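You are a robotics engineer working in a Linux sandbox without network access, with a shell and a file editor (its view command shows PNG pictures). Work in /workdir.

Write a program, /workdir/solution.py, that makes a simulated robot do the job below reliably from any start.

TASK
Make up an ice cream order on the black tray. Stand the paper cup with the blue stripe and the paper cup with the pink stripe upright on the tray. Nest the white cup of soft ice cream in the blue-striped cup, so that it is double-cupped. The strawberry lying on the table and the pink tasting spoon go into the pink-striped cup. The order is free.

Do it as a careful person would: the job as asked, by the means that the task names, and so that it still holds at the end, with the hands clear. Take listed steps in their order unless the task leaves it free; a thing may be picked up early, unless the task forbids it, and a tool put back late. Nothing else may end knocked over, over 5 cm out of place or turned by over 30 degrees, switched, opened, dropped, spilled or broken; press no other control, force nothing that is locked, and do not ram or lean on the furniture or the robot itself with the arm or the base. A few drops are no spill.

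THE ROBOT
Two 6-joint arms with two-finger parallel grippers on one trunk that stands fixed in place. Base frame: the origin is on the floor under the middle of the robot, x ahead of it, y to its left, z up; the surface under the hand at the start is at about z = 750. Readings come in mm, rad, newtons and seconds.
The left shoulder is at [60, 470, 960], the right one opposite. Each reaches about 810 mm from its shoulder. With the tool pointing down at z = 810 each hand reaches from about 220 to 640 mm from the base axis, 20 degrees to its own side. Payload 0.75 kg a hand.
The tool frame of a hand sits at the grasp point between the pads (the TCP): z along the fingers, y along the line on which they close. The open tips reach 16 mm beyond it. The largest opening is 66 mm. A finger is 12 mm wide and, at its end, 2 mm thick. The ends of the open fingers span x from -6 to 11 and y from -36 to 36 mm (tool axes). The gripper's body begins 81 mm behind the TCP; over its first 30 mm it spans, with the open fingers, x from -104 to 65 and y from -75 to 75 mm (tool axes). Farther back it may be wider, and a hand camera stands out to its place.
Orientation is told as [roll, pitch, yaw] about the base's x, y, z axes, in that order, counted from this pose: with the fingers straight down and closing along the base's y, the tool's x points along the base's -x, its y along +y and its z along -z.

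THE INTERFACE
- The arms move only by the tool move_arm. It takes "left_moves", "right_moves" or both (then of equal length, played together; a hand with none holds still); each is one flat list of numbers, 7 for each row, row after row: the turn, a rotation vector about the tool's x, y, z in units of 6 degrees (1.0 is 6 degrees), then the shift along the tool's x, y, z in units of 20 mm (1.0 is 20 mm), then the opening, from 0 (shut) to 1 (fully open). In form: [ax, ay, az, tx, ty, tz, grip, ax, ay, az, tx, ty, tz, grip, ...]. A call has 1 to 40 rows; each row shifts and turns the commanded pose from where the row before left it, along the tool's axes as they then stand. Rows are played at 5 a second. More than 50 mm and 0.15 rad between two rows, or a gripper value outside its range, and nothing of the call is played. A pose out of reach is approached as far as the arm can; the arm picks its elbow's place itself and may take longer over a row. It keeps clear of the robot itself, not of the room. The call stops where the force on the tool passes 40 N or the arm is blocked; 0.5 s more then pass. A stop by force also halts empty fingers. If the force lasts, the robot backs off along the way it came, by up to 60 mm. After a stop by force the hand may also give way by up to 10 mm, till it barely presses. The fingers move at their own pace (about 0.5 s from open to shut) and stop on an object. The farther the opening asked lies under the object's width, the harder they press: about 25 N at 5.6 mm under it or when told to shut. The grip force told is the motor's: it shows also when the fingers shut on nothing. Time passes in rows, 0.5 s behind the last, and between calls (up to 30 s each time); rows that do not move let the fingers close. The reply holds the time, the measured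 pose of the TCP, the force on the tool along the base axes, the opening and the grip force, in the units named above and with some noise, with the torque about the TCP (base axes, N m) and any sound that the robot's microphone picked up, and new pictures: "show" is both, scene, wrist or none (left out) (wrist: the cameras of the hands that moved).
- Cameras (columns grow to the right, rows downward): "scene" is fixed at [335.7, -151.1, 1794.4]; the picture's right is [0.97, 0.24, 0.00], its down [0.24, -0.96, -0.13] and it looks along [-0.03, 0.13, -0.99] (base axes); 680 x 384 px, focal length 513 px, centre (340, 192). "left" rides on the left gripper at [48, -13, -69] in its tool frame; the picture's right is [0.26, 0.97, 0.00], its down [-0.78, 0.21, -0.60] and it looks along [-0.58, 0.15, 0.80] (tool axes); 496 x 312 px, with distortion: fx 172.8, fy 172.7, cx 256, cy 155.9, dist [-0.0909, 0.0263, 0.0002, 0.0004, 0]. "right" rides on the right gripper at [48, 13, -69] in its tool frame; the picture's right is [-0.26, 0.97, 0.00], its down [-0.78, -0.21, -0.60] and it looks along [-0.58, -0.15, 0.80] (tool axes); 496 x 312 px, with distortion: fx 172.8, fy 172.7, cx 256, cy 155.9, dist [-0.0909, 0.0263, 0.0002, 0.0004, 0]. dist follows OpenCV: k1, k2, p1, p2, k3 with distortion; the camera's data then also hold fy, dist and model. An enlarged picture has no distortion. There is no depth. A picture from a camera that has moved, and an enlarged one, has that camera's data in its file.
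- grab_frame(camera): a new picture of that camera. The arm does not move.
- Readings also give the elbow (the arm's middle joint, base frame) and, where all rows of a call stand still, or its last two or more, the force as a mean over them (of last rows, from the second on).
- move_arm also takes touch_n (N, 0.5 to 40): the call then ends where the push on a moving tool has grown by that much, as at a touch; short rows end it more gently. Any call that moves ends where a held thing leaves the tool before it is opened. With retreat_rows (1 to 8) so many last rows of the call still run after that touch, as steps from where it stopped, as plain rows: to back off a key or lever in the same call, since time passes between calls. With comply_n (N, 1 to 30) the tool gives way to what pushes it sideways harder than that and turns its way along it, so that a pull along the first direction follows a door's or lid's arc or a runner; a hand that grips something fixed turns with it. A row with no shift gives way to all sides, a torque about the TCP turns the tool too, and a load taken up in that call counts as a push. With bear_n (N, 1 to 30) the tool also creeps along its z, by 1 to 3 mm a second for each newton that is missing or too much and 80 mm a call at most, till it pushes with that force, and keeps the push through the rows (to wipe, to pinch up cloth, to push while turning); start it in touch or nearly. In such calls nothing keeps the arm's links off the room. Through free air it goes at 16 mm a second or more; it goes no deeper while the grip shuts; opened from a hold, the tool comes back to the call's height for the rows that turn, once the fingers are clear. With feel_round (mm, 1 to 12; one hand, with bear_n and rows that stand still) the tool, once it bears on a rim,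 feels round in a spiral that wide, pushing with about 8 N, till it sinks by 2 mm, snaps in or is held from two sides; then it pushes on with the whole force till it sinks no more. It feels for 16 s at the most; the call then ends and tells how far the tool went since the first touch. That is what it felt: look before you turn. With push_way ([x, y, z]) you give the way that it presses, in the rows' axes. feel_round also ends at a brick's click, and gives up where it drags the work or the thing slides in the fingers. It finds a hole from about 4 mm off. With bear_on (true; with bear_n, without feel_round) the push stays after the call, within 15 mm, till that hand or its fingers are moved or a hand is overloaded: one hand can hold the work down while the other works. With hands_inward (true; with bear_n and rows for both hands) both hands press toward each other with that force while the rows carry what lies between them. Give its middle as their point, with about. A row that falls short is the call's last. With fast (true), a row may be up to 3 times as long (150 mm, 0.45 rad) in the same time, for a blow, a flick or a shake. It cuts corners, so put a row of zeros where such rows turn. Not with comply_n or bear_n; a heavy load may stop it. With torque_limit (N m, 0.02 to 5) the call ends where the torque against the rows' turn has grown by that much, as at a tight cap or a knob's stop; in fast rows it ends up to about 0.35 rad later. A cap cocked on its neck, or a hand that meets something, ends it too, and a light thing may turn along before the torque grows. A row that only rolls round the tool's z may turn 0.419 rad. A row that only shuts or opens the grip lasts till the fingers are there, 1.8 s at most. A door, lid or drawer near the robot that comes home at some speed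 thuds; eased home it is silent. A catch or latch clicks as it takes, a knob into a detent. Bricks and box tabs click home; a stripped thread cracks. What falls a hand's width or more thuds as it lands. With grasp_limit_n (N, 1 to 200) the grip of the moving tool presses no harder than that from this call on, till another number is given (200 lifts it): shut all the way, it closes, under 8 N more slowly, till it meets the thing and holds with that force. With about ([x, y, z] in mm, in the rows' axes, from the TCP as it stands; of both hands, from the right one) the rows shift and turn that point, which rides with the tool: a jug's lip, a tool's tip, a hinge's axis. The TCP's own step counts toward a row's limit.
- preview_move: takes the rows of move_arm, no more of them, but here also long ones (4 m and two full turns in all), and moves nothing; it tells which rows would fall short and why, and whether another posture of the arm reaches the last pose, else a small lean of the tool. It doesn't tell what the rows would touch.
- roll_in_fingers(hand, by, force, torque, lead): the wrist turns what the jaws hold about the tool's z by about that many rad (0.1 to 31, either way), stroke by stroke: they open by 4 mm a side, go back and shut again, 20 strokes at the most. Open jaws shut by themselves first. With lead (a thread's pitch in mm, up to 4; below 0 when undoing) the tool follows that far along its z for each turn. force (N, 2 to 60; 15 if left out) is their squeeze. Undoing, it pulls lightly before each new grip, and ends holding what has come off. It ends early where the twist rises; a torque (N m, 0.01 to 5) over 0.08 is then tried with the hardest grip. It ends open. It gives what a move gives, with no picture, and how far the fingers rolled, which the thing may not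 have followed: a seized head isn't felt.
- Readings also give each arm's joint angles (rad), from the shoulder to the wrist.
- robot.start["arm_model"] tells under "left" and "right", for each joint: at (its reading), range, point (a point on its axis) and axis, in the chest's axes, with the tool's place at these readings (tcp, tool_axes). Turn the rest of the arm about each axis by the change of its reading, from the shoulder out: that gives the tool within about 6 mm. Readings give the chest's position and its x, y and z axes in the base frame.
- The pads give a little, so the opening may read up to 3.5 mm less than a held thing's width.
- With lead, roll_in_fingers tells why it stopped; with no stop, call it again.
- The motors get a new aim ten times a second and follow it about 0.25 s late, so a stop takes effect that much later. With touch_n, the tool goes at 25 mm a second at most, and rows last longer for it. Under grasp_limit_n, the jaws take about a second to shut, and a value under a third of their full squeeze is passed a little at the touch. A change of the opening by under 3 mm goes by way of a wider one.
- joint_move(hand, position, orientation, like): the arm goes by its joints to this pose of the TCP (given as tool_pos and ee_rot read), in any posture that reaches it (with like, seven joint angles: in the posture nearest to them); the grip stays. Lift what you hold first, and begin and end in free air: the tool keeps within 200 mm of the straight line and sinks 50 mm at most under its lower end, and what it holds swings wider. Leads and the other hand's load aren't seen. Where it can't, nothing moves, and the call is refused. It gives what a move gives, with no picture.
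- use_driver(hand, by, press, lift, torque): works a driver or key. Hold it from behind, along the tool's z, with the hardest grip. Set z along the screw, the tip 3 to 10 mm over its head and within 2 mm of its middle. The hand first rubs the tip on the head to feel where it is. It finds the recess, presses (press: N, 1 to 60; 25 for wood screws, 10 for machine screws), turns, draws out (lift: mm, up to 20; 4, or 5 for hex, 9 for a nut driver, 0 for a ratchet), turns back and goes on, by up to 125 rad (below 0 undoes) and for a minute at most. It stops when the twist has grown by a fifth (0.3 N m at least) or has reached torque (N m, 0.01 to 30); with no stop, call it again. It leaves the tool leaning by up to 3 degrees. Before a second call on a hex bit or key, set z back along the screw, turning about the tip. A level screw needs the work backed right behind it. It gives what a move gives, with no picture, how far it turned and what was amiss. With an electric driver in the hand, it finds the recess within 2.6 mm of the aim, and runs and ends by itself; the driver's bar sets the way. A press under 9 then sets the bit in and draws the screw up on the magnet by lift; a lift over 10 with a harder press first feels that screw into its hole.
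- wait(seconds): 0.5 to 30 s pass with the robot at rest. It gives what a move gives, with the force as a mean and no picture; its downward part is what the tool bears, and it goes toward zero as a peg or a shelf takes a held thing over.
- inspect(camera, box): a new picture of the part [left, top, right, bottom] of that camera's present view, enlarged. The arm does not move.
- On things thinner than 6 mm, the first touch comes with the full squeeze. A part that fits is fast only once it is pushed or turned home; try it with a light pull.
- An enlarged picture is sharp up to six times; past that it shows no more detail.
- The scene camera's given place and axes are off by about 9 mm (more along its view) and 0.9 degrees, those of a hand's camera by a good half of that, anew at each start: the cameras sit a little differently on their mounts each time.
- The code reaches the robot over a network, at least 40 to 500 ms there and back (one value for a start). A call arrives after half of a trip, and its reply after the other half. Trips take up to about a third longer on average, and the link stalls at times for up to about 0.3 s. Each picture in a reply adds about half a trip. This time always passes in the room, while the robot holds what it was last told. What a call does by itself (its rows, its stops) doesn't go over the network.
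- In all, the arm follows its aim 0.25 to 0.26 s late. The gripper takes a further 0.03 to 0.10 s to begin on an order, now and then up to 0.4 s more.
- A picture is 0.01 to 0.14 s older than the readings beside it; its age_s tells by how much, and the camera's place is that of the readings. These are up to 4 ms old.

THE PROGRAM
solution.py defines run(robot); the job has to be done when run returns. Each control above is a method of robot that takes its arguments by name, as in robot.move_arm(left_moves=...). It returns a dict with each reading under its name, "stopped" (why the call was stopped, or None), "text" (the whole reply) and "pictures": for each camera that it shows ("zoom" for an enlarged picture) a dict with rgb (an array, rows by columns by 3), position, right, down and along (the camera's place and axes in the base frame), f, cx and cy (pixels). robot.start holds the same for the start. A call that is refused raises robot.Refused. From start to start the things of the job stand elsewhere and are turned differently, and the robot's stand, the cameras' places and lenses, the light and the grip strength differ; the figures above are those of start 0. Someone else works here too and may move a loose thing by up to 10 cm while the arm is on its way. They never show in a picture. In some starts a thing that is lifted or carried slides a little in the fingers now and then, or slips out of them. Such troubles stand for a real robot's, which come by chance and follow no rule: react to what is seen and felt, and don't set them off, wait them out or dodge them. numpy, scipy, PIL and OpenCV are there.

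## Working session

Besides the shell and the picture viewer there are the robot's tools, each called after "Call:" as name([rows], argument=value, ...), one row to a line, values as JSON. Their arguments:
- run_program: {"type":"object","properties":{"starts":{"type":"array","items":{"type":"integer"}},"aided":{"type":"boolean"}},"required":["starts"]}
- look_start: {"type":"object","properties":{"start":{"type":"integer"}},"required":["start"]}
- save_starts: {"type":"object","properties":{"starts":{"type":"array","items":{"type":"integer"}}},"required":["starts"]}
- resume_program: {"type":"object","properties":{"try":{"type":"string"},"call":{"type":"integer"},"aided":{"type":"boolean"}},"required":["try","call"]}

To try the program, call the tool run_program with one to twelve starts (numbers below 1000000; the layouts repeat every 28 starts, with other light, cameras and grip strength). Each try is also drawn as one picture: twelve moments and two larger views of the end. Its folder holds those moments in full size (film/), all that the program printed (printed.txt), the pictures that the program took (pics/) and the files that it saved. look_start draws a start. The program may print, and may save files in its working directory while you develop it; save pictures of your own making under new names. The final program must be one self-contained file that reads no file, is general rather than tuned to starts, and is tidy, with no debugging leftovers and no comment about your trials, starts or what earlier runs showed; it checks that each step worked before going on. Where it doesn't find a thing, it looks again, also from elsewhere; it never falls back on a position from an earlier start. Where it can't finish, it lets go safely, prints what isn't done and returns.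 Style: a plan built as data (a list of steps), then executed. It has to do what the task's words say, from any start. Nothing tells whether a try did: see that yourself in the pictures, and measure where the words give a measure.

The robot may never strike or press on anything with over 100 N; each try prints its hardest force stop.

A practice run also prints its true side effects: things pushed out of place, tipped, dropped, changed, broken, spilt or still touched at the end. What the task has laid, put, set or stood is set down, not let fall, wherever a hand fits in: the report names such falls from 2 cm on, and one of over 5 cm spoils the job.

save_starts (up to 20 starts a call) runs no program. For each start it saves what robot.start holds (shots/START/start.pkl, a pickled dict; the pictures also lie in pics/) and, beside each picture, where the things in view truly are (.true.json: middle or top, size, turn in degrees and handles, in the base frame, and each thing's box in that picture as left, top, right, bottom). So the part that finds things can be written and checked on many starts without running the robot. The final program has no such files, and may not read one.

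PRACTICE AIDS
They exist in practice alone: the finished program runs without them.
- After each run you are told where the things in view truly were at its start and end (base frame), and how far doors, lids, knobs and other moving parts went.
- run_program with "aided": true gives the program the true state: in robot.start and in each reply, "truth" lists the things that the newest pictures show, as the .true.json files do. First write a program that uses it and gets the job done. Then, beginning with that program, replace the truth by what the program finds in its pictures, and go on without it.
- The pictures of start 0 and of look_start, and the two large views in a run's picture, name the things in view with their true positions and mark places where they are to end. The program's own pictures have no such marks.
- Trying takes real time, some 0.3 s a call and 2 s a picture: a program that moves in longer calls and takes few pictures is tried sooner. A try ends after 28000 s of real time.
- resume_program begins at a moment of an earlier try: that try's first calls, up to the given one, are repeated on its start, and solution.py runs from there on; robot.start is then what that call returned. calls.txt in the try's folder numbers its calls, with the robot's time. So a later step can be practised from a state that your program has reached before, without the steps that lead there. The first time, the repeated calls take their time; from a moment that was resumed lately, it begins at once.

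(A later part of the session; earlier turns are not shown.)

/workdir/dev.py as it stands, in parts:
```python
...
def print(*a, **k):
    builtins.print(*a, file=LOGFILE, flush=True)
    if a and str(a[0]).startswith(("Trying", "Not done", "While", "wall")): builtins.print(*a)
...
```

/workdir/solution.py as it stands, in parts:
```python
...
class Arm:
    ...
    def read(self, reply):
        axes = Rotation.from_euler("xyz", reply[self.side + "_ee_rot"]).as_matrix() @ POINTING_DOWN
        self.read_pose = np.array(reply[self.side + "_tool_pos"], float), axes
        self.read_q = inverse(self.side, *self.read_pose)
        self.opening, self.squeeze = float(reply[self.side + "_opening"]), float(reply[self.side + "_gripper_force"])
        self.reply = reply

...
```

View /workdir/t.png

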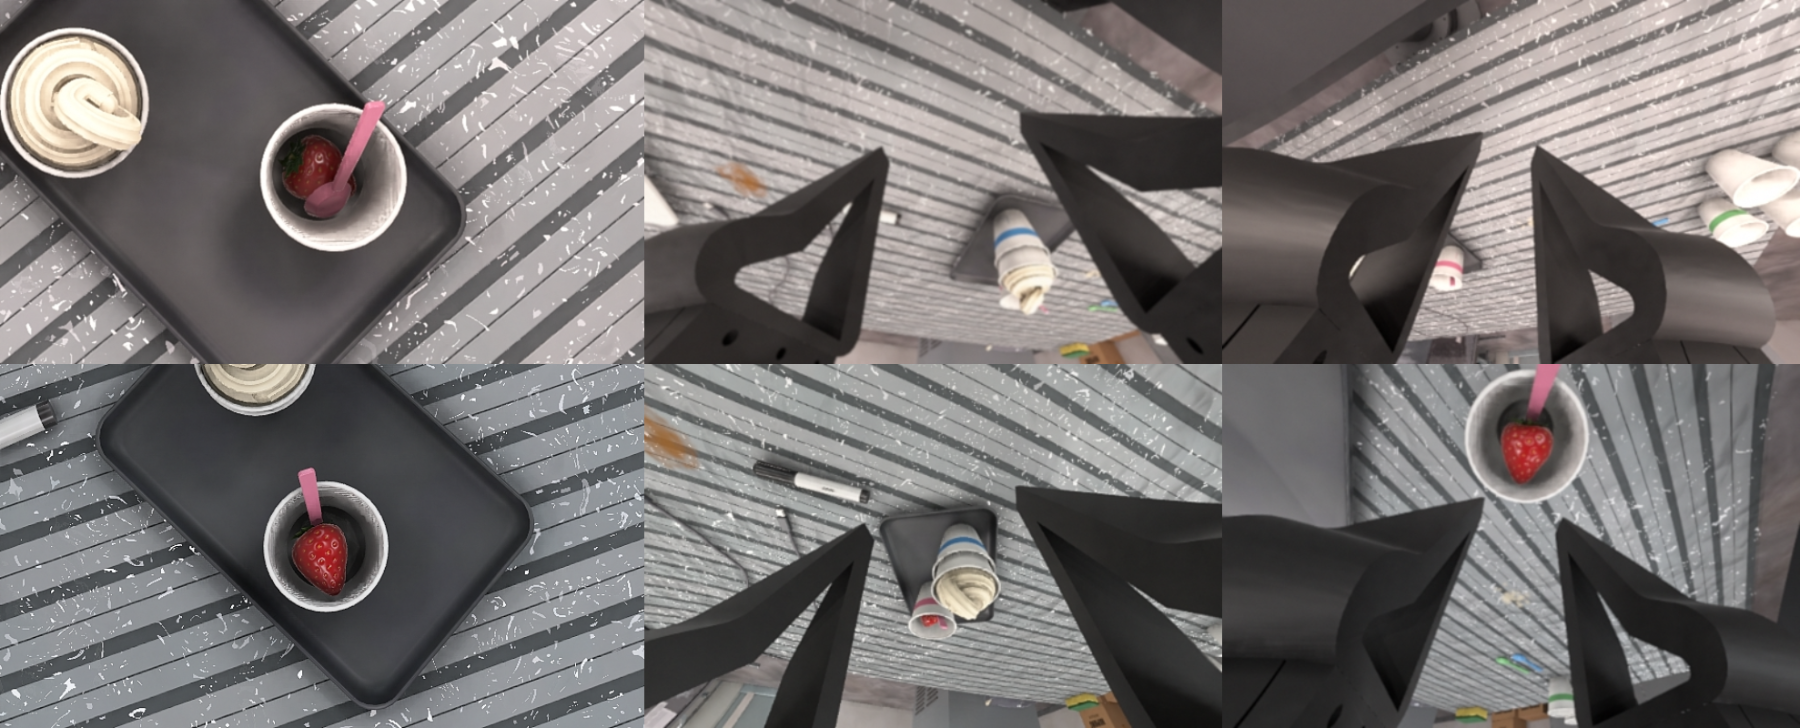

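Call:
run_program(starts=[900027,900056,900085,900114,900143,900172,900201,900230,900259,900288,900317,900346])

```text
start 900027: the program ran to its end; ended at 368 s after 188 calls; force stops 0; side effects: none; picture: runs/068_start900027/film.png
truly, at the start (base frame, mm): blue striped paper cup middle [326.0, 74.0, 786.0], turned -160.0 degrees; serving tray middle [650.0, 130.0, 758.0], turned 172.0 degrees; small white ice cream cup middle [352.0, -144.0, 804.0], turned 15.0 degrees; pink striped paper cup middle [478.0, 300.0, 786.0], turned 35.0 degrees; strawberry middle [617.0, 401.0, 765.0], turned 122.0 degrees; tasting spoon middle [261.0, 256.0, 752.0], turned 82.0 degrees; marker pen middle [550.0, -120.0, 759.0], turned -85.0 degrees; data lead plug middle [628.0, -165.0, 753.0], turned -165.0 degrees
truly, at the end (base frame, mm): blue striped paper cup middle [635.0, 208.0, 790.0], turned -51.0 degrees; serving tray middle [650.0, 130.0, 758.0], turned 172.0 degrees; small white ice cream cup middle [635.0, 208.0, 833.0], turned 55.0 degrees; pink striped paper cup middle [620.0, 98.0, 790.0], turned 23.0 degrees; strawberry middle [624.0, 101.0, 778.0], turned -30.0 degrees; tasting spoon middle [598.0, 94.0, 808.0], turned -39.0 degrees; sundae bowl middle [340.0, -470.0, 773.0], turned -90.0 degrees; sundae bowl middle [340.0, -605.0, 773.0], turned -90.0 degrees; kitchen scale tare button middle [514.0, -545.0, 769.0], slid to -0.0 (shut 0.0, open 2.0); measuring jug middle [370.0, -810.0, 822.0], turned -70.0 degrees; kitchen scale middle [600.0, -490.0, 759.0], turned -90.0 degrees; paper cup middle [555.0, 740.0, 786.0], turned -40.0 degrees
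truly, parts that move: kitchen scale tare button slides from 0 (shut) to 2 (open) mm: -0 at the start, -0 to -0 on the way, -0 at the end; dial turns from 0 (shut) to 355 (open) degrees: 0 at the start, 0 to 0 on the way, 0 at the end

start 900056: the program ran to its end; ended at 359 s after 186 calls; force stops 0; side effects: none; picture: runs/068_start900056/film.png
truly, at the start (base frame, mm): blue striped paper cup middle [223.0, -211.0, 786.0], turned -67.0 degrees; serving tray middle [440.0, -80.0, 758.0], turned 0.0 degrees; small white ice cream cup middle [234.0, -329.0, 804.0], turned 9.0 degrees; pink striped paper cup middle [367.0, 259.0, 786.0], turned 38.0 degrees; strawberry middle [504.0, 203.0, 765.0], turned -131.0 degrees; tasting spoon middle [207.0, 0.0, 752.0], turned 107.0 degrees; marker pen middle [450.0, -320.0, 759.0], turned -85.0 degrees; tasting spoon middle [571.0, 403.0, 752.0], turned -89.0 degrees; tasting spoon middle [607.0, 395.0, 752.0], turned -85.0 degrees; data lead plug middle [528.0, -365.0, 753.0], turned -165.0 degrees; paper cup middle [455.0, 540.0, 786.0], turned -40.0 degrees
truly, at the end (base frame, mm): blue striped paper cup middle [441.0, -152.0, 790.0], turned -119.0 degrees; serving tray middle [440.0, -80.0, 758.0], turned 0.0 degrees; small white ice cream cup middle [441.0, -152.0, 833.0], turned -41.0 degrees; pink striped paper cup middle [442.0, -2.0, 790.0], turned -23.0 degrees; strawberry middle [446.0, 0.0, 773.0], turned 154.0 degrees; tasting spoon middle [441.0, -22.0, 807.0], turned 144.0 degrees; sundae bowl middle [240.0, -670.0, 773.0], turned -90.0 degrees; marker pen middle [450.0, -320.0, 759.0], turned -85.0 degrees; kitchen scale tare button middle [414.0, -745.0,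 769.0], slid to -0.0 (shut 0.0, open 2.0); data lead plug middle [556.0, -552.0, 753.0], turned -140.0 degrees; data lead plug middle [528.0, -365.0, 753.0], turned -165.0 degrees; kitchen scale middle [500.0, -690.0, 759.0], turned -90.0 degrees; tasting spoon middle [571.0, 403.0, 752.0], turned -89.0 degrees; sundae bowl middle [240.0, -805.0, 773.0], turned -90.0 degrees; tasting spoon middle [607.0, 395.0, 752.0], turned -85.0 degrees
truly, parts that move: kitchen scale tare button slides from 0 (shut) to 2 (open) mm: -0 at the start, -0 to -0 on the way, -0 at the end

start 900085: the program ran to its end; ended at 307 s after 179 calls; force stops 0; side effects: none; picture: runs/068_start900085/film.png
truly, at the start (base frame, mm): blue striped paper cup middle [283.0, -72.0, 786.0], turned -22.0 degrees; serving tray middle [557.0, -33.0, 758.0], turned -6.0 degrees; small white ice cream cup middle [338.0, -249.0, 804.0], turned 135.0 degrees; pink striped paper cup middle [471.0, 292.0, 786.0], turned 167.0 degrees; strawberry middle [588.0, 160.0, 765.0], turned 66.0 degrees; tasting spoon middle [342.0, 215.0, 752.0], turned -76.0 degrees; marker pen middle [500.0, -270.0, 759.0], turned -85.0 degrees; tasting spoon middle [621.0, 453.0, 752.0], turned -89.0 degrees; paper cup middle [505.0, 590.0, 786.0], turned -40.0 degrees; data lead plug middle [578.0, -315.0, 753.0], turned -165.0 degrees; tasting spoon middle [657.0, 445.0, 752.0], turned -85.0 degrees; green striped paper cup middle [615.0, 590.0, 786.0], turned 160.0 degrees
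truly, at the end (base frame, mm): blue striped paper cup middle [545.0, -104.0, 790.0], turned -131.0 degrees; serving tray middle [557.0, -33.0, 758.0], turned -6.0 degrees; small white ice cream cup middle [545.0, -104.0, 833.0], turned -165.0 degrees; pink striped paper cup middle [536.0, 47.0, 790.0], turned 75.0 degrees; strawberry middle [534.0, 49.0, 773.0], turned -20.0 degrees; tasting spoon middle [546.0, 30.0, 810.0], turned 51.0 degrees; sundae bowl middle [290.0, -620.0, 773.0], turned -90.0 degrees; paper cup middle [505.0, 590.0, 786.0], turned -40.0 degrees; kitchen scale tare button middle [464.0, -695.0, 769.0], slid to -0.0 (shut 0.0, open 2.0); sundae bowl middle [290.0, -755.0, 773.0], turned -90.0 degrees; paper cup middle [510.0, 690.0, 786.0], turned -90.0 degrees; kitchen scale middle [550.0, -640.0, 759.0], turned -90.0 degrees; marker pen middle [500.0, -270.0, 759.0], turned -85.0 degrees; green striped paper cup middle [615.0, 590.0, 786.0], turned 160.0 degrees; data lead plug middle [606.0, -502.0, 753.0], turned -140.0 degrees; data lead plug middle [578.0, -315.0, 753.0], turned -165.0 degrees
truly, parts that move: kitchen scale tare button slides from 0 (shut) to 2 (open) mm: -0 at the start, -0 to -0 on the way, -0 at the end; dial turns from 0 (shut) to 355 (open) degrees: 0 at the start, 0 to 0 on the way, 0 at the end

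start 900114: the program ran to its end; ended at 326 s after 194 calls; force stops 0; side effects: none; picture: runs/068_start900114/film.png
truly, at the start (base frame, mm): blue striped paper cup middle [337.0, -53.0, 786.0], turned -100.0 degrees; serving tray middle [611.0, -50.0, 758.0], turned 0.0 degrees; small white ice cream cup middle [299.0, -246.0, 804.0], turned 62.0 degrees; pink striped paper cup middle [428.0, 241.0, 786.0], turned 75.0 degrees; strawberry middle [659.0, 173.0, 765.0], turned -32.0 degrees; tasting spoon middle [287.0, 114.0, 752.0], turned -102.0 degrees; marker pen middle [500.0, -270.0, 759.0], turned -85.0 degrees; data lead plug middle [578.0, -315.0, 753.0], turned -165.0 degrees
truly, at the end (base frame, mm): blue striped paper cup middle [564.0, -115.0, 790.0], turned -167.0 degrees; serving tray middle [611.0, -50.0, 758.0], turned 0.0 degrees; small white ice cream cup middle [564.0, -115.0, 834.0], turned 139.0 degrees; pink striped paper cup middle [587.0, 27.0, 790.0], turned -33.0 degrees; strawberry middle [589.0, 30.0, 775.0], turned 178.0 degrees; tasting spoon middle [571.0, 22.0, 805.0], turned -34.0 degrees; sundae bowl middle [290.0, -620.0, 773.0], turned -90.0 degrees; sundae bowl middle [290.0, -755.0, 773.0], turned -90.0 degrees; kitchen scale tare button middle [464.0, -695.0, 769.0], slid to -0.0 (shut 0.0, open 2.0); kitchen scale middle [550.0, -640.0, 759.0], turned -90.0 degrees; marker pen middle [500.0, -270.0, 759.0], turned -85.0 degrees; data lead plug middle [606.0, -502.0, 753.0], turned -140.0 degrees; tasting spoon middle [621.0, 453.0, 752.0], turned -89.0 degrees
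truly, parts that move: kitchen scale tare button slides from 0 (shut) to 2 (open) mm: -0 at the start, -0 to -0 on the way, -0 at the end; dial turns from 0 (shut) to 355 (open) degrees: 0 at the start, 0 to 0 on the way, 0 at the end

start 900143: the program ran to its end; ended at 303 s after 183 calls; force stops 0; side effects: none; picture: runs/068_start900143/film.png
truly, at the start (base frame, mm): blue striped paper cup middle [257.0, -31.0, 786.0], turned 42.0 degrees; serving tray middle [544.0, -24.0, 758.0], turned 79.0 degrees; small white ice cream cup middle [267.0, -207.0, 804.0], turned -58.0 degrees; pink striped paper cup middle [414.0, 248.0, 786.0], turned 146.0 degrees; strawberry middle [541.0, 115.0, 765.0], turned 17.0 degrees; tasting spoon middle [309.0, 185.0, 752.0], turned -71.0 degrees; marker pen middle [500.0, -270.0, 759.0], turned -85.0 degrees
truly, at the end (base frame, mm): blue striped paper cup middle [571.0, -58.0, 790.0], turned -66.0 degrees; serving tray middle [544.0, -24.0, 758.0], turned 79.0 degrees; small white ice cream cup middle [571.0, -58.0, 833.0], turned 54.0 degrees; pink striped paper cup middle [475.0, 19.0, 790.0], turned 66.0 degrees; strawberry middle [472.0, 15.0, 778.0], turned 20.0 degrees; tasting spoon middle [485.0, 36.0, 808.0], turned -68.0 degrees; sundae bowl middle [290.0, -620.0, 773.0], turned -90.0 degrees; paper cup middle [505.0, 590.0, 786.0], turned -40.0 degrees; sundae bowl middle [290.0, -755.0, 773.0], turned -90.0 degrees; kitchen scale tare button middle [464.0, -695.0, 769.0], slid to -0.0 (shut 0.0, open 2.0); paper cup middle [510.0, 690.0, 786.0], turned -90.0 degrees; kitchen scale middle [550.0, -640.0, 759.0], turned -90.0 degrees; green striped paper cup middle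 [615.0, 590.0, 786.0], turned 160.0 degrees; marker pen middle [500.0, -270.0, 759.0], turned -85.0 degrees; data lead plug middle [606.0, -502.0, 753.0], turned -140.0 degrees; dial middle [480.0, -820.0, 798.0], turned to 0.0 degrees (shut 0.0, open 355.0)
truly, parts that move: kitchen scale tare button slides from 0 (shut) to 2 (open) mm: -0 at the start, -0 to -0 on the way, -0 at the end; dial turns from 0 (shut) to 355 (open) degrees: 0 at the start, 0 to 0 on the way, 0 at the end

start 900172: the program ran to its end; ended at 326 s after 196 calls; force stops 0; side effects: none; picture: runs/068_start900172/film.png
truly, at the start (base frame, mm): blue striped paper cup middle [314.0, -99.0, 786.0], turned -132.0 degrees; serving tray middle [547.0, -141.0, 758.0], turned 96.0 degrees; small white ice cream cup middle [282.0, -239.0, 804.0], turned 174.0 degrees; pink striped paper cup middle [261.0, 171.0, 786.0], turned -129.0 degrees; strawberry middle [480.0, 166.0, 765.0], turned -82.0 degrees; tasting spoon middle [321.0, 49.0, 752.0], turned 100.0 degrees; marker pen middle [450.0, -320.0, 759.0], turned -85.0 degrees; data lead plug middle [528.0, -365.0, 753.0], turned -165.0 degrees
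truly, at the end (base frame, mm): blue striped paper cup middle [470.0, -120.0, 790.0], turned -78.0 degrees; serving tray middle [547.0, -141.0, 758.0], turned 96.0 degrees; small white ice cream cup middle [470.0, -120.0, 833.0], turned 113.0 degrees; pink striped paper cup middle [581.0, -161.0, 790.0], turned 169.0 degrees; strawberry middle [585.0, -161.0, 773.0], turned 127.0 degrees; tasting spoon middle [582.0, -168.0, 811.0], turned 130.0 degrees; paper cup middle [455.0, 540.0, 786.0], turned -40.0 degrees; sundae bowl middle [240.0, -670.0, 773.0], turned -90.0 degrees; paper cup middle [460.0, 640.0, 786.0], turned -90.0 degrees; marker pen middle [450.0, -320.0, 759.0], turned -85.0 degrees; green striped paper cup middle [565.0, 540.0, 786.0], turned 160.0 degrees; kitchen scale tare button middle [414.0, -745.0, 769.0], slid to -0.0 (shut 0.0, open 2.0); data lead plug middle [556.0, -552.0, 753.0], turned -140.0 degrees; kitchen scale middle [500.0, -690.0, 759.0], turned -90.0 degrees; data lead plug middle [528.0, -365.0, 753.0], turned -165.0 degrees; paper cup middle [570.0, 640.0, 786.0], turned 110.0 degrees
truly, parts that move: kitchen scale tare button slides from 0 (shut) to 2 (open) mm: -0 at the start, -0 to -0 on the way, -0 at the end

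start 900201: the program ran to its end; ended at 321 s after 196 calls; force stops 0; side effects: none; picture: runs/068_start900201/film.png
truly, at the start (base frame, mm): blue striped paper cup middle [300.0, -61.0, 786.0], turned 7.0 degrees; serving tray middle [594.0, -58.0, 758.0], turned 93.0 degrees; small white ice cream cup middle [351.0, -241.0, 804.0], turned -35.0 degrees; pink striped paper cup middle [416.0, 267.0, 786.0], turned -104.0 degrees; strawberry middle [684.0, 205.0, 765.0], turned 6.0 degrees; tasting spoon middle [411.0, 159.0, 752.0], turned -40.0 degrees; marker pen middle [500.0, -270.0, 759.0], turned -85.0 degrees; data lead plug middle [578.0, -315.0, 753.0], turned -165.0 degrees
truly, at the end (base frame, mm): blue striped paper cup middle [637.0, -80.0, 790.0], turned -93.0 degrees; serving tray middle [594.0, -58.0, 758.0], turned 93.0 degrees; small white ice cream cup middle [637.0, -80.0, 833.0], turned 70.0 degrees; pink striped paper cup middle [529.0, -36.0, 790.0], turned 151.0 degrees; strawberry middle [525.0, -41.0, 777.0], turned -7.0 degrees; tasting spoon middle [543.0, -51.0, 808.0], turned 73.0 degrees; sundae bowl middle [290.0, -620.0, 773.0], turned -90.0 degrees; paper cup middle [505.0, 590.0, 786.0], turned -40.0 degrees; sundae bowl middle [290.0, -755.0, 773.0], turned -90.0 degrees; kitchen scale tare button middle [464.0, -695.0, 769.0], slid to -0.0 (shut 0.0, open 2.0); paper cup middle [510.0, 690.0, 786.0], turned -90.0 degrees; kitchen scale middle [550.0, -640.0, 759.0], turned -90.0 degrees; green striped paper cup middle [615.0, 590.0, 786.0], turned 160.0 degrees; marker pen middle [500.0, -270.0, 759.0], turned -85.0 degrees; data lead plug middle [606.0, -502.0, 753.0], turned -140.0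 degrees; dial middle [480.0, -820.0, 798.0], turned to 0.0 degrees (shut 0.0, open 355.0)
truly, parts that move: kitchen scale tare button slides from 0 (shut) to 2 (open) mm: -0 at the start, -0 to -0 on the way, -0 at the end; dial turns from 0 (shut) to 355 (open) degrees: 0 at the start, 0 to 0 on the way, 0 at the end

start 900230: the program ran to its end; ended at 342 s after 190 calls; force stops 0; side effects: none; picture: runs/068_start900230/film.png
truly, at the start (base frame, mm): blue striped paper cup middle [277.0, 23.0, 786.0], turned 98.0 degrees; serving tray middle [544.0, 45.0, 758.0], turned 93.0 degrees; small white ice cream cup middle [373.0, -123.0, 804.0], turned 119.0 degrees; pink striped paper cup middle [477.0, 257.0, 786.0], turned -18.0 degrees; strawberry middle [676.0, 197.0, 765.0], turned 136.0 degrees; tasting spoon middle [278.0, 189.0, 752.0], turned 80.0 degrees; marker pen middle [500.0, -170.0, 759.0], turned -85.0 degrees; data lead plug middle [578.0, -215.0, 753.0], turned -165.0 degrees; tasting spoon middle [621.0, 553.0, 752.0], turned -89.0 degrees; tasting spoon middle [657.0, 545.0, 752.0], turned -85.0 degrees
truly, at the end (base frame, mm): blue striped paper cup middle [472.0, 41.0, 790.0], turned 130.0 degrees; serving tray middle [544.0, 45.0, 758.0], turned 93.0 degrees; small white ice cream cup middle [472.0, 41.0, 834.0], turned 66.0 degrees; pink striped paper cup middle [582.0, 75.0, 790.0], turned -52.0 degrees; strawberry middle [583.0, 73.0, 776.0], turned 66.0 degrees; tasting spoon middle [560.0, 65.0, 810.0], turned 35.0 degrees; sundae bowl middle [290.0, -520.0, 773.0], turned -90.0 degrees; sundae bowl middle [290.0, -655.0, 773.0], turned -90.0 degrees; kitchen scale tare button middle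 [464.0, -595.0, 769.0], slid to -0.0 (shut 0.0, open 2.0); dial middle [480.0, -720.0, 798.0], turned to 0.0 degrees (shut 0.0, open 355.0); kitchen scale middle [550.0, -540.0, 759.0], turned -90.0 degrees; paper cup middle [505.0, 690.0, 786.0], turned -40.0 degrees; kitchen timer middle [480.0, -720.0, 767.0], turned -90.0 degrees; measuring jug middle [320.0, -860.0, 822.0], turned -70.0 degrees; data lead plug middle [606.0, -402.0, 753.0], turned -140.0 degrees; tasting spoon middle [621.0, 553.0, 752.0], turned -89.0 degrees
truly, parts that move: kitchen scale tare button slides from 0 (shut) to 2 (open) mm: -0 at the start, -0 to -0 on the way, -0 at the end; dial turns from 0 (shut) to 355 (open) degrees: 0 at the start, 0 to 0 on the way, 0 at the end

start 900259: the program ran to its end; ended at 350 s after 185 calls; force stops 0; side effects: none; picture: runs/068_start900259/film.png
truly, at the start (base frame, mm): blue striped paper cup middle [269.0, -112.0, 786.0], turned 49.0 degrees; serving tray middle [440.0, -80.0, 758.0], turned 0.0 degrees; small white ice cream cup middle [236.0, -359.0, 804.0], turned 33.0 degrees; pink striped paper cup middle [341.0, 196.0, 786.0], turned 147.0 degrees; strawberry middle [579.0, -6.0, 765.0], turned -35.0 degrees; tasting spoon middle [272.0, 35.0, 752.0], turned 117.0 degrees; marker pen middle [450.0, -320.0, 759.0], turned -85.0 degrees
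truly, at the end (base frame, mm): blue striped paper cup middle [435.0, -147.0, 790.0], turned 16.0 degrees; serving tray middle [440.0, -80.0, 758.0], turned 0.0 degrees; small white ice cream cup middle [435.0, -147.0, 833.0], turned 19.0 degrees; pink striped paper cup middle [441.0, -2.0, 790.0], turned -132.0 degrees; strawberry middle [443.0, 3.0, 779.0], turned 125.0 degrees; tasting spoon middle [464.0, -9.0, 809.0], turned -153.0 degrees; paper cup middle [455.0, 540.0, 786.0], turned -40.0 degrees; sundae bowl middle [240.0, -670.0, 773.0], turned -90.0 degrees; paper cup middle [460.0, 640.0, 786.0], turned -90.0 degrees; marker pen middle [450.0, -320.0, 759.0], turned -85.0 degrees; green striped paper cup middle [565.0, 540.0, 786.0], turned 160.0 degrees; kitchen scale tare button middle [414.0, -745.0, 769.0], slid to -0.0 (shut 0.0, open 2.0); kitchen scale middle [500.0, -690.0, 759.0], turned -90.0 degrees; data lead plug middle [556.0, -552.0, 753.0], turned -140.0 degrees; data lead plug middle [528.0, -365.0, 753.0], turned -165.0 degrees; paper cup middle [570.0, 640.0, 786.0], turned 110.0 degrees
truly, parts that move: kitchen scale tare button slides from 0 (shut) to 2 (open) mm: -0 at the start, -0 to -0 on the way, -0 at the end

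start 900288: the program ran to its end; ended at 329 s after 187 calls; force stops 0; side effects: none; picture: runs/068_start900288/film.png
truly, at the start (base frame, mm): blue striped paper cup middle [224.0, -154.0, 786.0], turned -30.0 degrees; serving tray middle [440.0, -80.0, 758.0], turned 0.0 degrees; small white ice cream cup middle [237.0, -297.0, 804.0], turned 56.0 degrees; pink striped paper cup middle [399.0, 130.0, 786.0], turned -103.0 degrees; strawberry middle [611.0, 49.0, 765.0], turned 138.0 degrees; tasting spoon middle [245.0, -27.0, 752.0], turned -73.0 degrees; marker pen middle [450.0, -320.0, 759.0], turned -85.0 degrees; data lead plug middle [528.0, -365.0, 753.0], turned -165.0 degrees
truly, at the end (base frame, mm): blue striped paper cup middle [437.0, -159.0, 790.0], turned -77.0 degrees; serving tray middle [440.0, -80.0, 758.0], turned 0.0 degrees; small white ice cream cup middle [437.0, -159.0, 834.0], turned 4.0 degrees; pink striped paper cup middle [443.0, -8.0, 790.0], turned -153.0 degrees; strawberry middle [440.0, -6.0, 773.0], turned 36.0 degrees; tasting spoon middle [432.0, -18.0, 805.0], turned -7.0 degrees; paper cup middle [455.0, 540.0, 786.0], turned -40.0 degrees; sundae bowl middle [240.0, -670.0, 773.0], turned -90.0 degrees; paper cup middle [460.0, 640.0, 786.0], turned -90.0 degrees; marker pen middle [450.0, -320.0, 759.0], turned -85.0 degrees; green striped paper cup middle [565.0, 540.0, 786.0], turned 160.0 degrees; kitchen scale tare button middle [414.0, -745.0, 769.0], slid to -0.0 (shut 0.0, open 2.0); data lead plug middle [556.0, -552.0, 753.0], turned -140.0 degrees; data lead plug middle [528.0, -365.0, 753.0], turned -165.0 degrees; kitchen scale middle [500.0, -690.0, 759.0], turned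 -90.0 degrees; paper cup middle [570.0, 640.0, 786.0], turned 110.0 degrees
truly, parts that move: kitchen scale tare button slides from 0 (shut) to 2 (open) mm: -0 at the start, -0 to -0 on the way, -0 at the end

start 900317: the program ran to its end; ended at 308 s after 183 calls; force stops 0; side effects: none; picture: runs/068_start900317/film.png
truly, at the start (base frame, mm): blue striped paper cup middle [290.0, -112.0, 786.0], turned -124.0 degrees; serving tray middle [497.0, -92.0, 758.0], turned -104.0 degrees; small white ice cream cup middle [351.0, -297.0, 804.0], turned -80.0 degrees; pink striped paper cup middle [420.0, 245.0, 786.0], turned 86.0 degrees; strawberry middle [509.0, 219.0, 765.0], turned -117.0 degrees; tasting spoon middle [321.0, 75.0, 752.0], turned -100.0 degrees; marker pen middle [450.0, -320.0, 759.0], turned -85.0 degrees
truly, at the end (base frame, mm): blue striped paper cup middle [522.0, -126.0, 790.0], turned 143.0 degrees; serving tray middle [497.0, -92.0, 758.0], turned -104.0 degrees; small white ice cream cup middle [522.0, -126.0, 834.0], turned 15.0 degrees; pink striped paper cup middle [431.0, -52.0, 790.0], turned -19.0 degrees; strawberry middle [433.0, -56.0, 779.0], turned 103.0 degrees; tasting spoon middle [431.0, -26.0, 810.0], turned -74.0 degrees; paper cup middle [455.0, 540.0, 786.0], turned -40.0 degrees; sundae bowl middle [240.0, -670.0, 773.0], turned -90.0 degrees; paper cup middle [460.0, 640.0, 786.0], turned -90.0 degrees; marker pen middle [450.0, -320.0, 759.0], turned -85.0 degrees; green striped paper cup middle [565.0, 540.0, 786.0], turned 160.0 degrees; kitchen scale tare button middle [414.0, -745.0, 769.0], slid to -0.0 (shut 0.0, open 2.0); data lead plug middle [556.0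, -552.0, 753.0], turned -140.0 degrees; kitchen scale middle [500.0, -690.0, 759.0], turned -90.0 degrees; data lead plug middle [528.0, -365.0, 753.0], turned -165.0 degrees; paper cup middle [570.0, 640.0, 786.0], turned 110.0 degrees
truly, parts that move: kitchen scale tare button slides from 0 (shut) to 2 (open) mm: -0 at the start, -0 to -0 on the way, -0 at the end

start 900346: the program ran to its end; ended at 390 s after 217 calls; force stops 0; side effects: none; picture: runs/068_start900346/film.png
truly, at the start (base frame, mm): blue striped paper cup middle [299.0, 8.0, 786.0], turned -23.0 degrees; serving tray middle [490.0, 70.0, 758.0], turned 0.0 degrees; small white ice cream cup middle [368.0, -241.0, 804.0], turned -91.0 degrees; pink striped paper cup middle [411.0, 369.0, 786.0], turned -97.0 degrees; strawberry middle [609.0, 142.0, 765.0], turned -28.0 degrees; tasting spoon middle [275.0, 138.0, 752.0], turned -69.0 degrees; marker pen middle [500.0, -170.0, 759.0], turned -85.0 degrees
truly, at the end (base frame, mm): blue striped paper cup middle [471.0, -7.0, 790.0], turned -95.0 degrees; serving tray middle [490.0, 70.0, 758.0], turned 0.0 degrees; small white ice cream cup middle [471.0, -7.0, 831.0], turned -8.0 degrees; pink striped paper cup middle [490.0, 142.0, 790.0], turned 4.0 degrees; strawberry middle [494.0, 138.0, 779.0], turned 6.0 degrees; tasting spoon middle [469.0, 137.0, 808.0], turned 65.0 degrees; sundae bowl middle [290.0, -520.0, 773.0], turned -90.0 degrees; sundae bowl middle [290.0, -655.0, 773.0], turned -90.0 degrees; kitchen scale tare button middle [464.0, -595.0, 769.0], slid to -0.0 (shut 0.0, open 2.0); dial middle [480.0, -720.0, 798.0], turned to 0.0 degrees (shut 0.0, open 355.0); kitchen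 scale middle [550.0, -540.0, 759.0], turned -90.0 degrees; kitchen timer middle [480.0, -720.0, 767.0], turned -90.0 degrees; measuring jug middle [320.0, -860.0, 822.0], turned -70.0 degrees; tasting spoon middle [621.0, 553.0, 752.0], turned -89.0 degrees; data lead plug middle [606.0, -402.0, 753.0], turned -140.0 degrees; paper cup middle [510.0, 790.0, 786.0], turned -90.0 degrees
truly, parts that move: kitchen scale tare button slides from 0 (shut) to 2 (open) mm: -0 at the start, -0 to -0 on the way, -0 at the end; dial turns from 0 (shut) to 355 (open) degrees: 0 at the start, 0 to 0 on the way, 0 at the end
Trying again: the spoon slipped from the left hand.
```

```bash
cd /workdir; cmp solution.py clean_v11.py && echo same; grep -nE "open\(|pickle|truth|import |print\(|start [0-9]|#" solution.py | cut -c1-170; python3 - <<'E'
import ast,re
s=open('/workdir/solution.py').read(); t=ast.parse(s)
names=[n.name for n in ast.walk(t) if isinstance(n,(ast.FunctionDef,ast.ClassDef))]
names+=[x.id for n in t.body if isinstance(n,ast.Assign) for tt in n.targets for x in ast.walk(tt) if isinstance(x,ast.Name)]
print('unused:',[n for n in set(names) if len(re.findall(r'\b'+n+r'\b',s))<2])
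E
cat runs/067_*/printed.txt runs/068_*/printed.txt
```

```text
same
1:import copy
2:import re
3:from collections import Counter, defaultdict, namedtuple
5:import cv2
6:import numpy as np
7:from scipy import ndimage
8:from scipy.optimize import least_squares
9:from scipy.spatial.transform import Rotation
161:# One finger's outline as the hand camera sees it (tool axes; y counts outward from the jaw's opening).
292:# The gripper's rail, camera, motor housing and wrist, in the tool frame.
895:# A way to hold a thing, in the thing's own frame: the tool's axes, its TCP, and the way back out of the grip.
897:# A tool pose, with the offsets from it at which the straight ways in and out begin and end.
899:# An obstacle: a rounded box that stands on the table.
1526:# A step of the plan: that arm moves the thing to a spot in the target's frame.
1654:# Poses for the left hand, mirrored for the right: x, y, z and the heading in which its camera looks.
1933:                print(f"While letting go: {trouble}.")
1950:            print(f"Trying again: {trouble}.")
1955:        print(f"Not done: the {job} is not in its place ({JOBS[job]}).")
unused: []
Trying again: the spoon didn't end up where it should.
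Trying again: the spoon slipped from the left hand.
```

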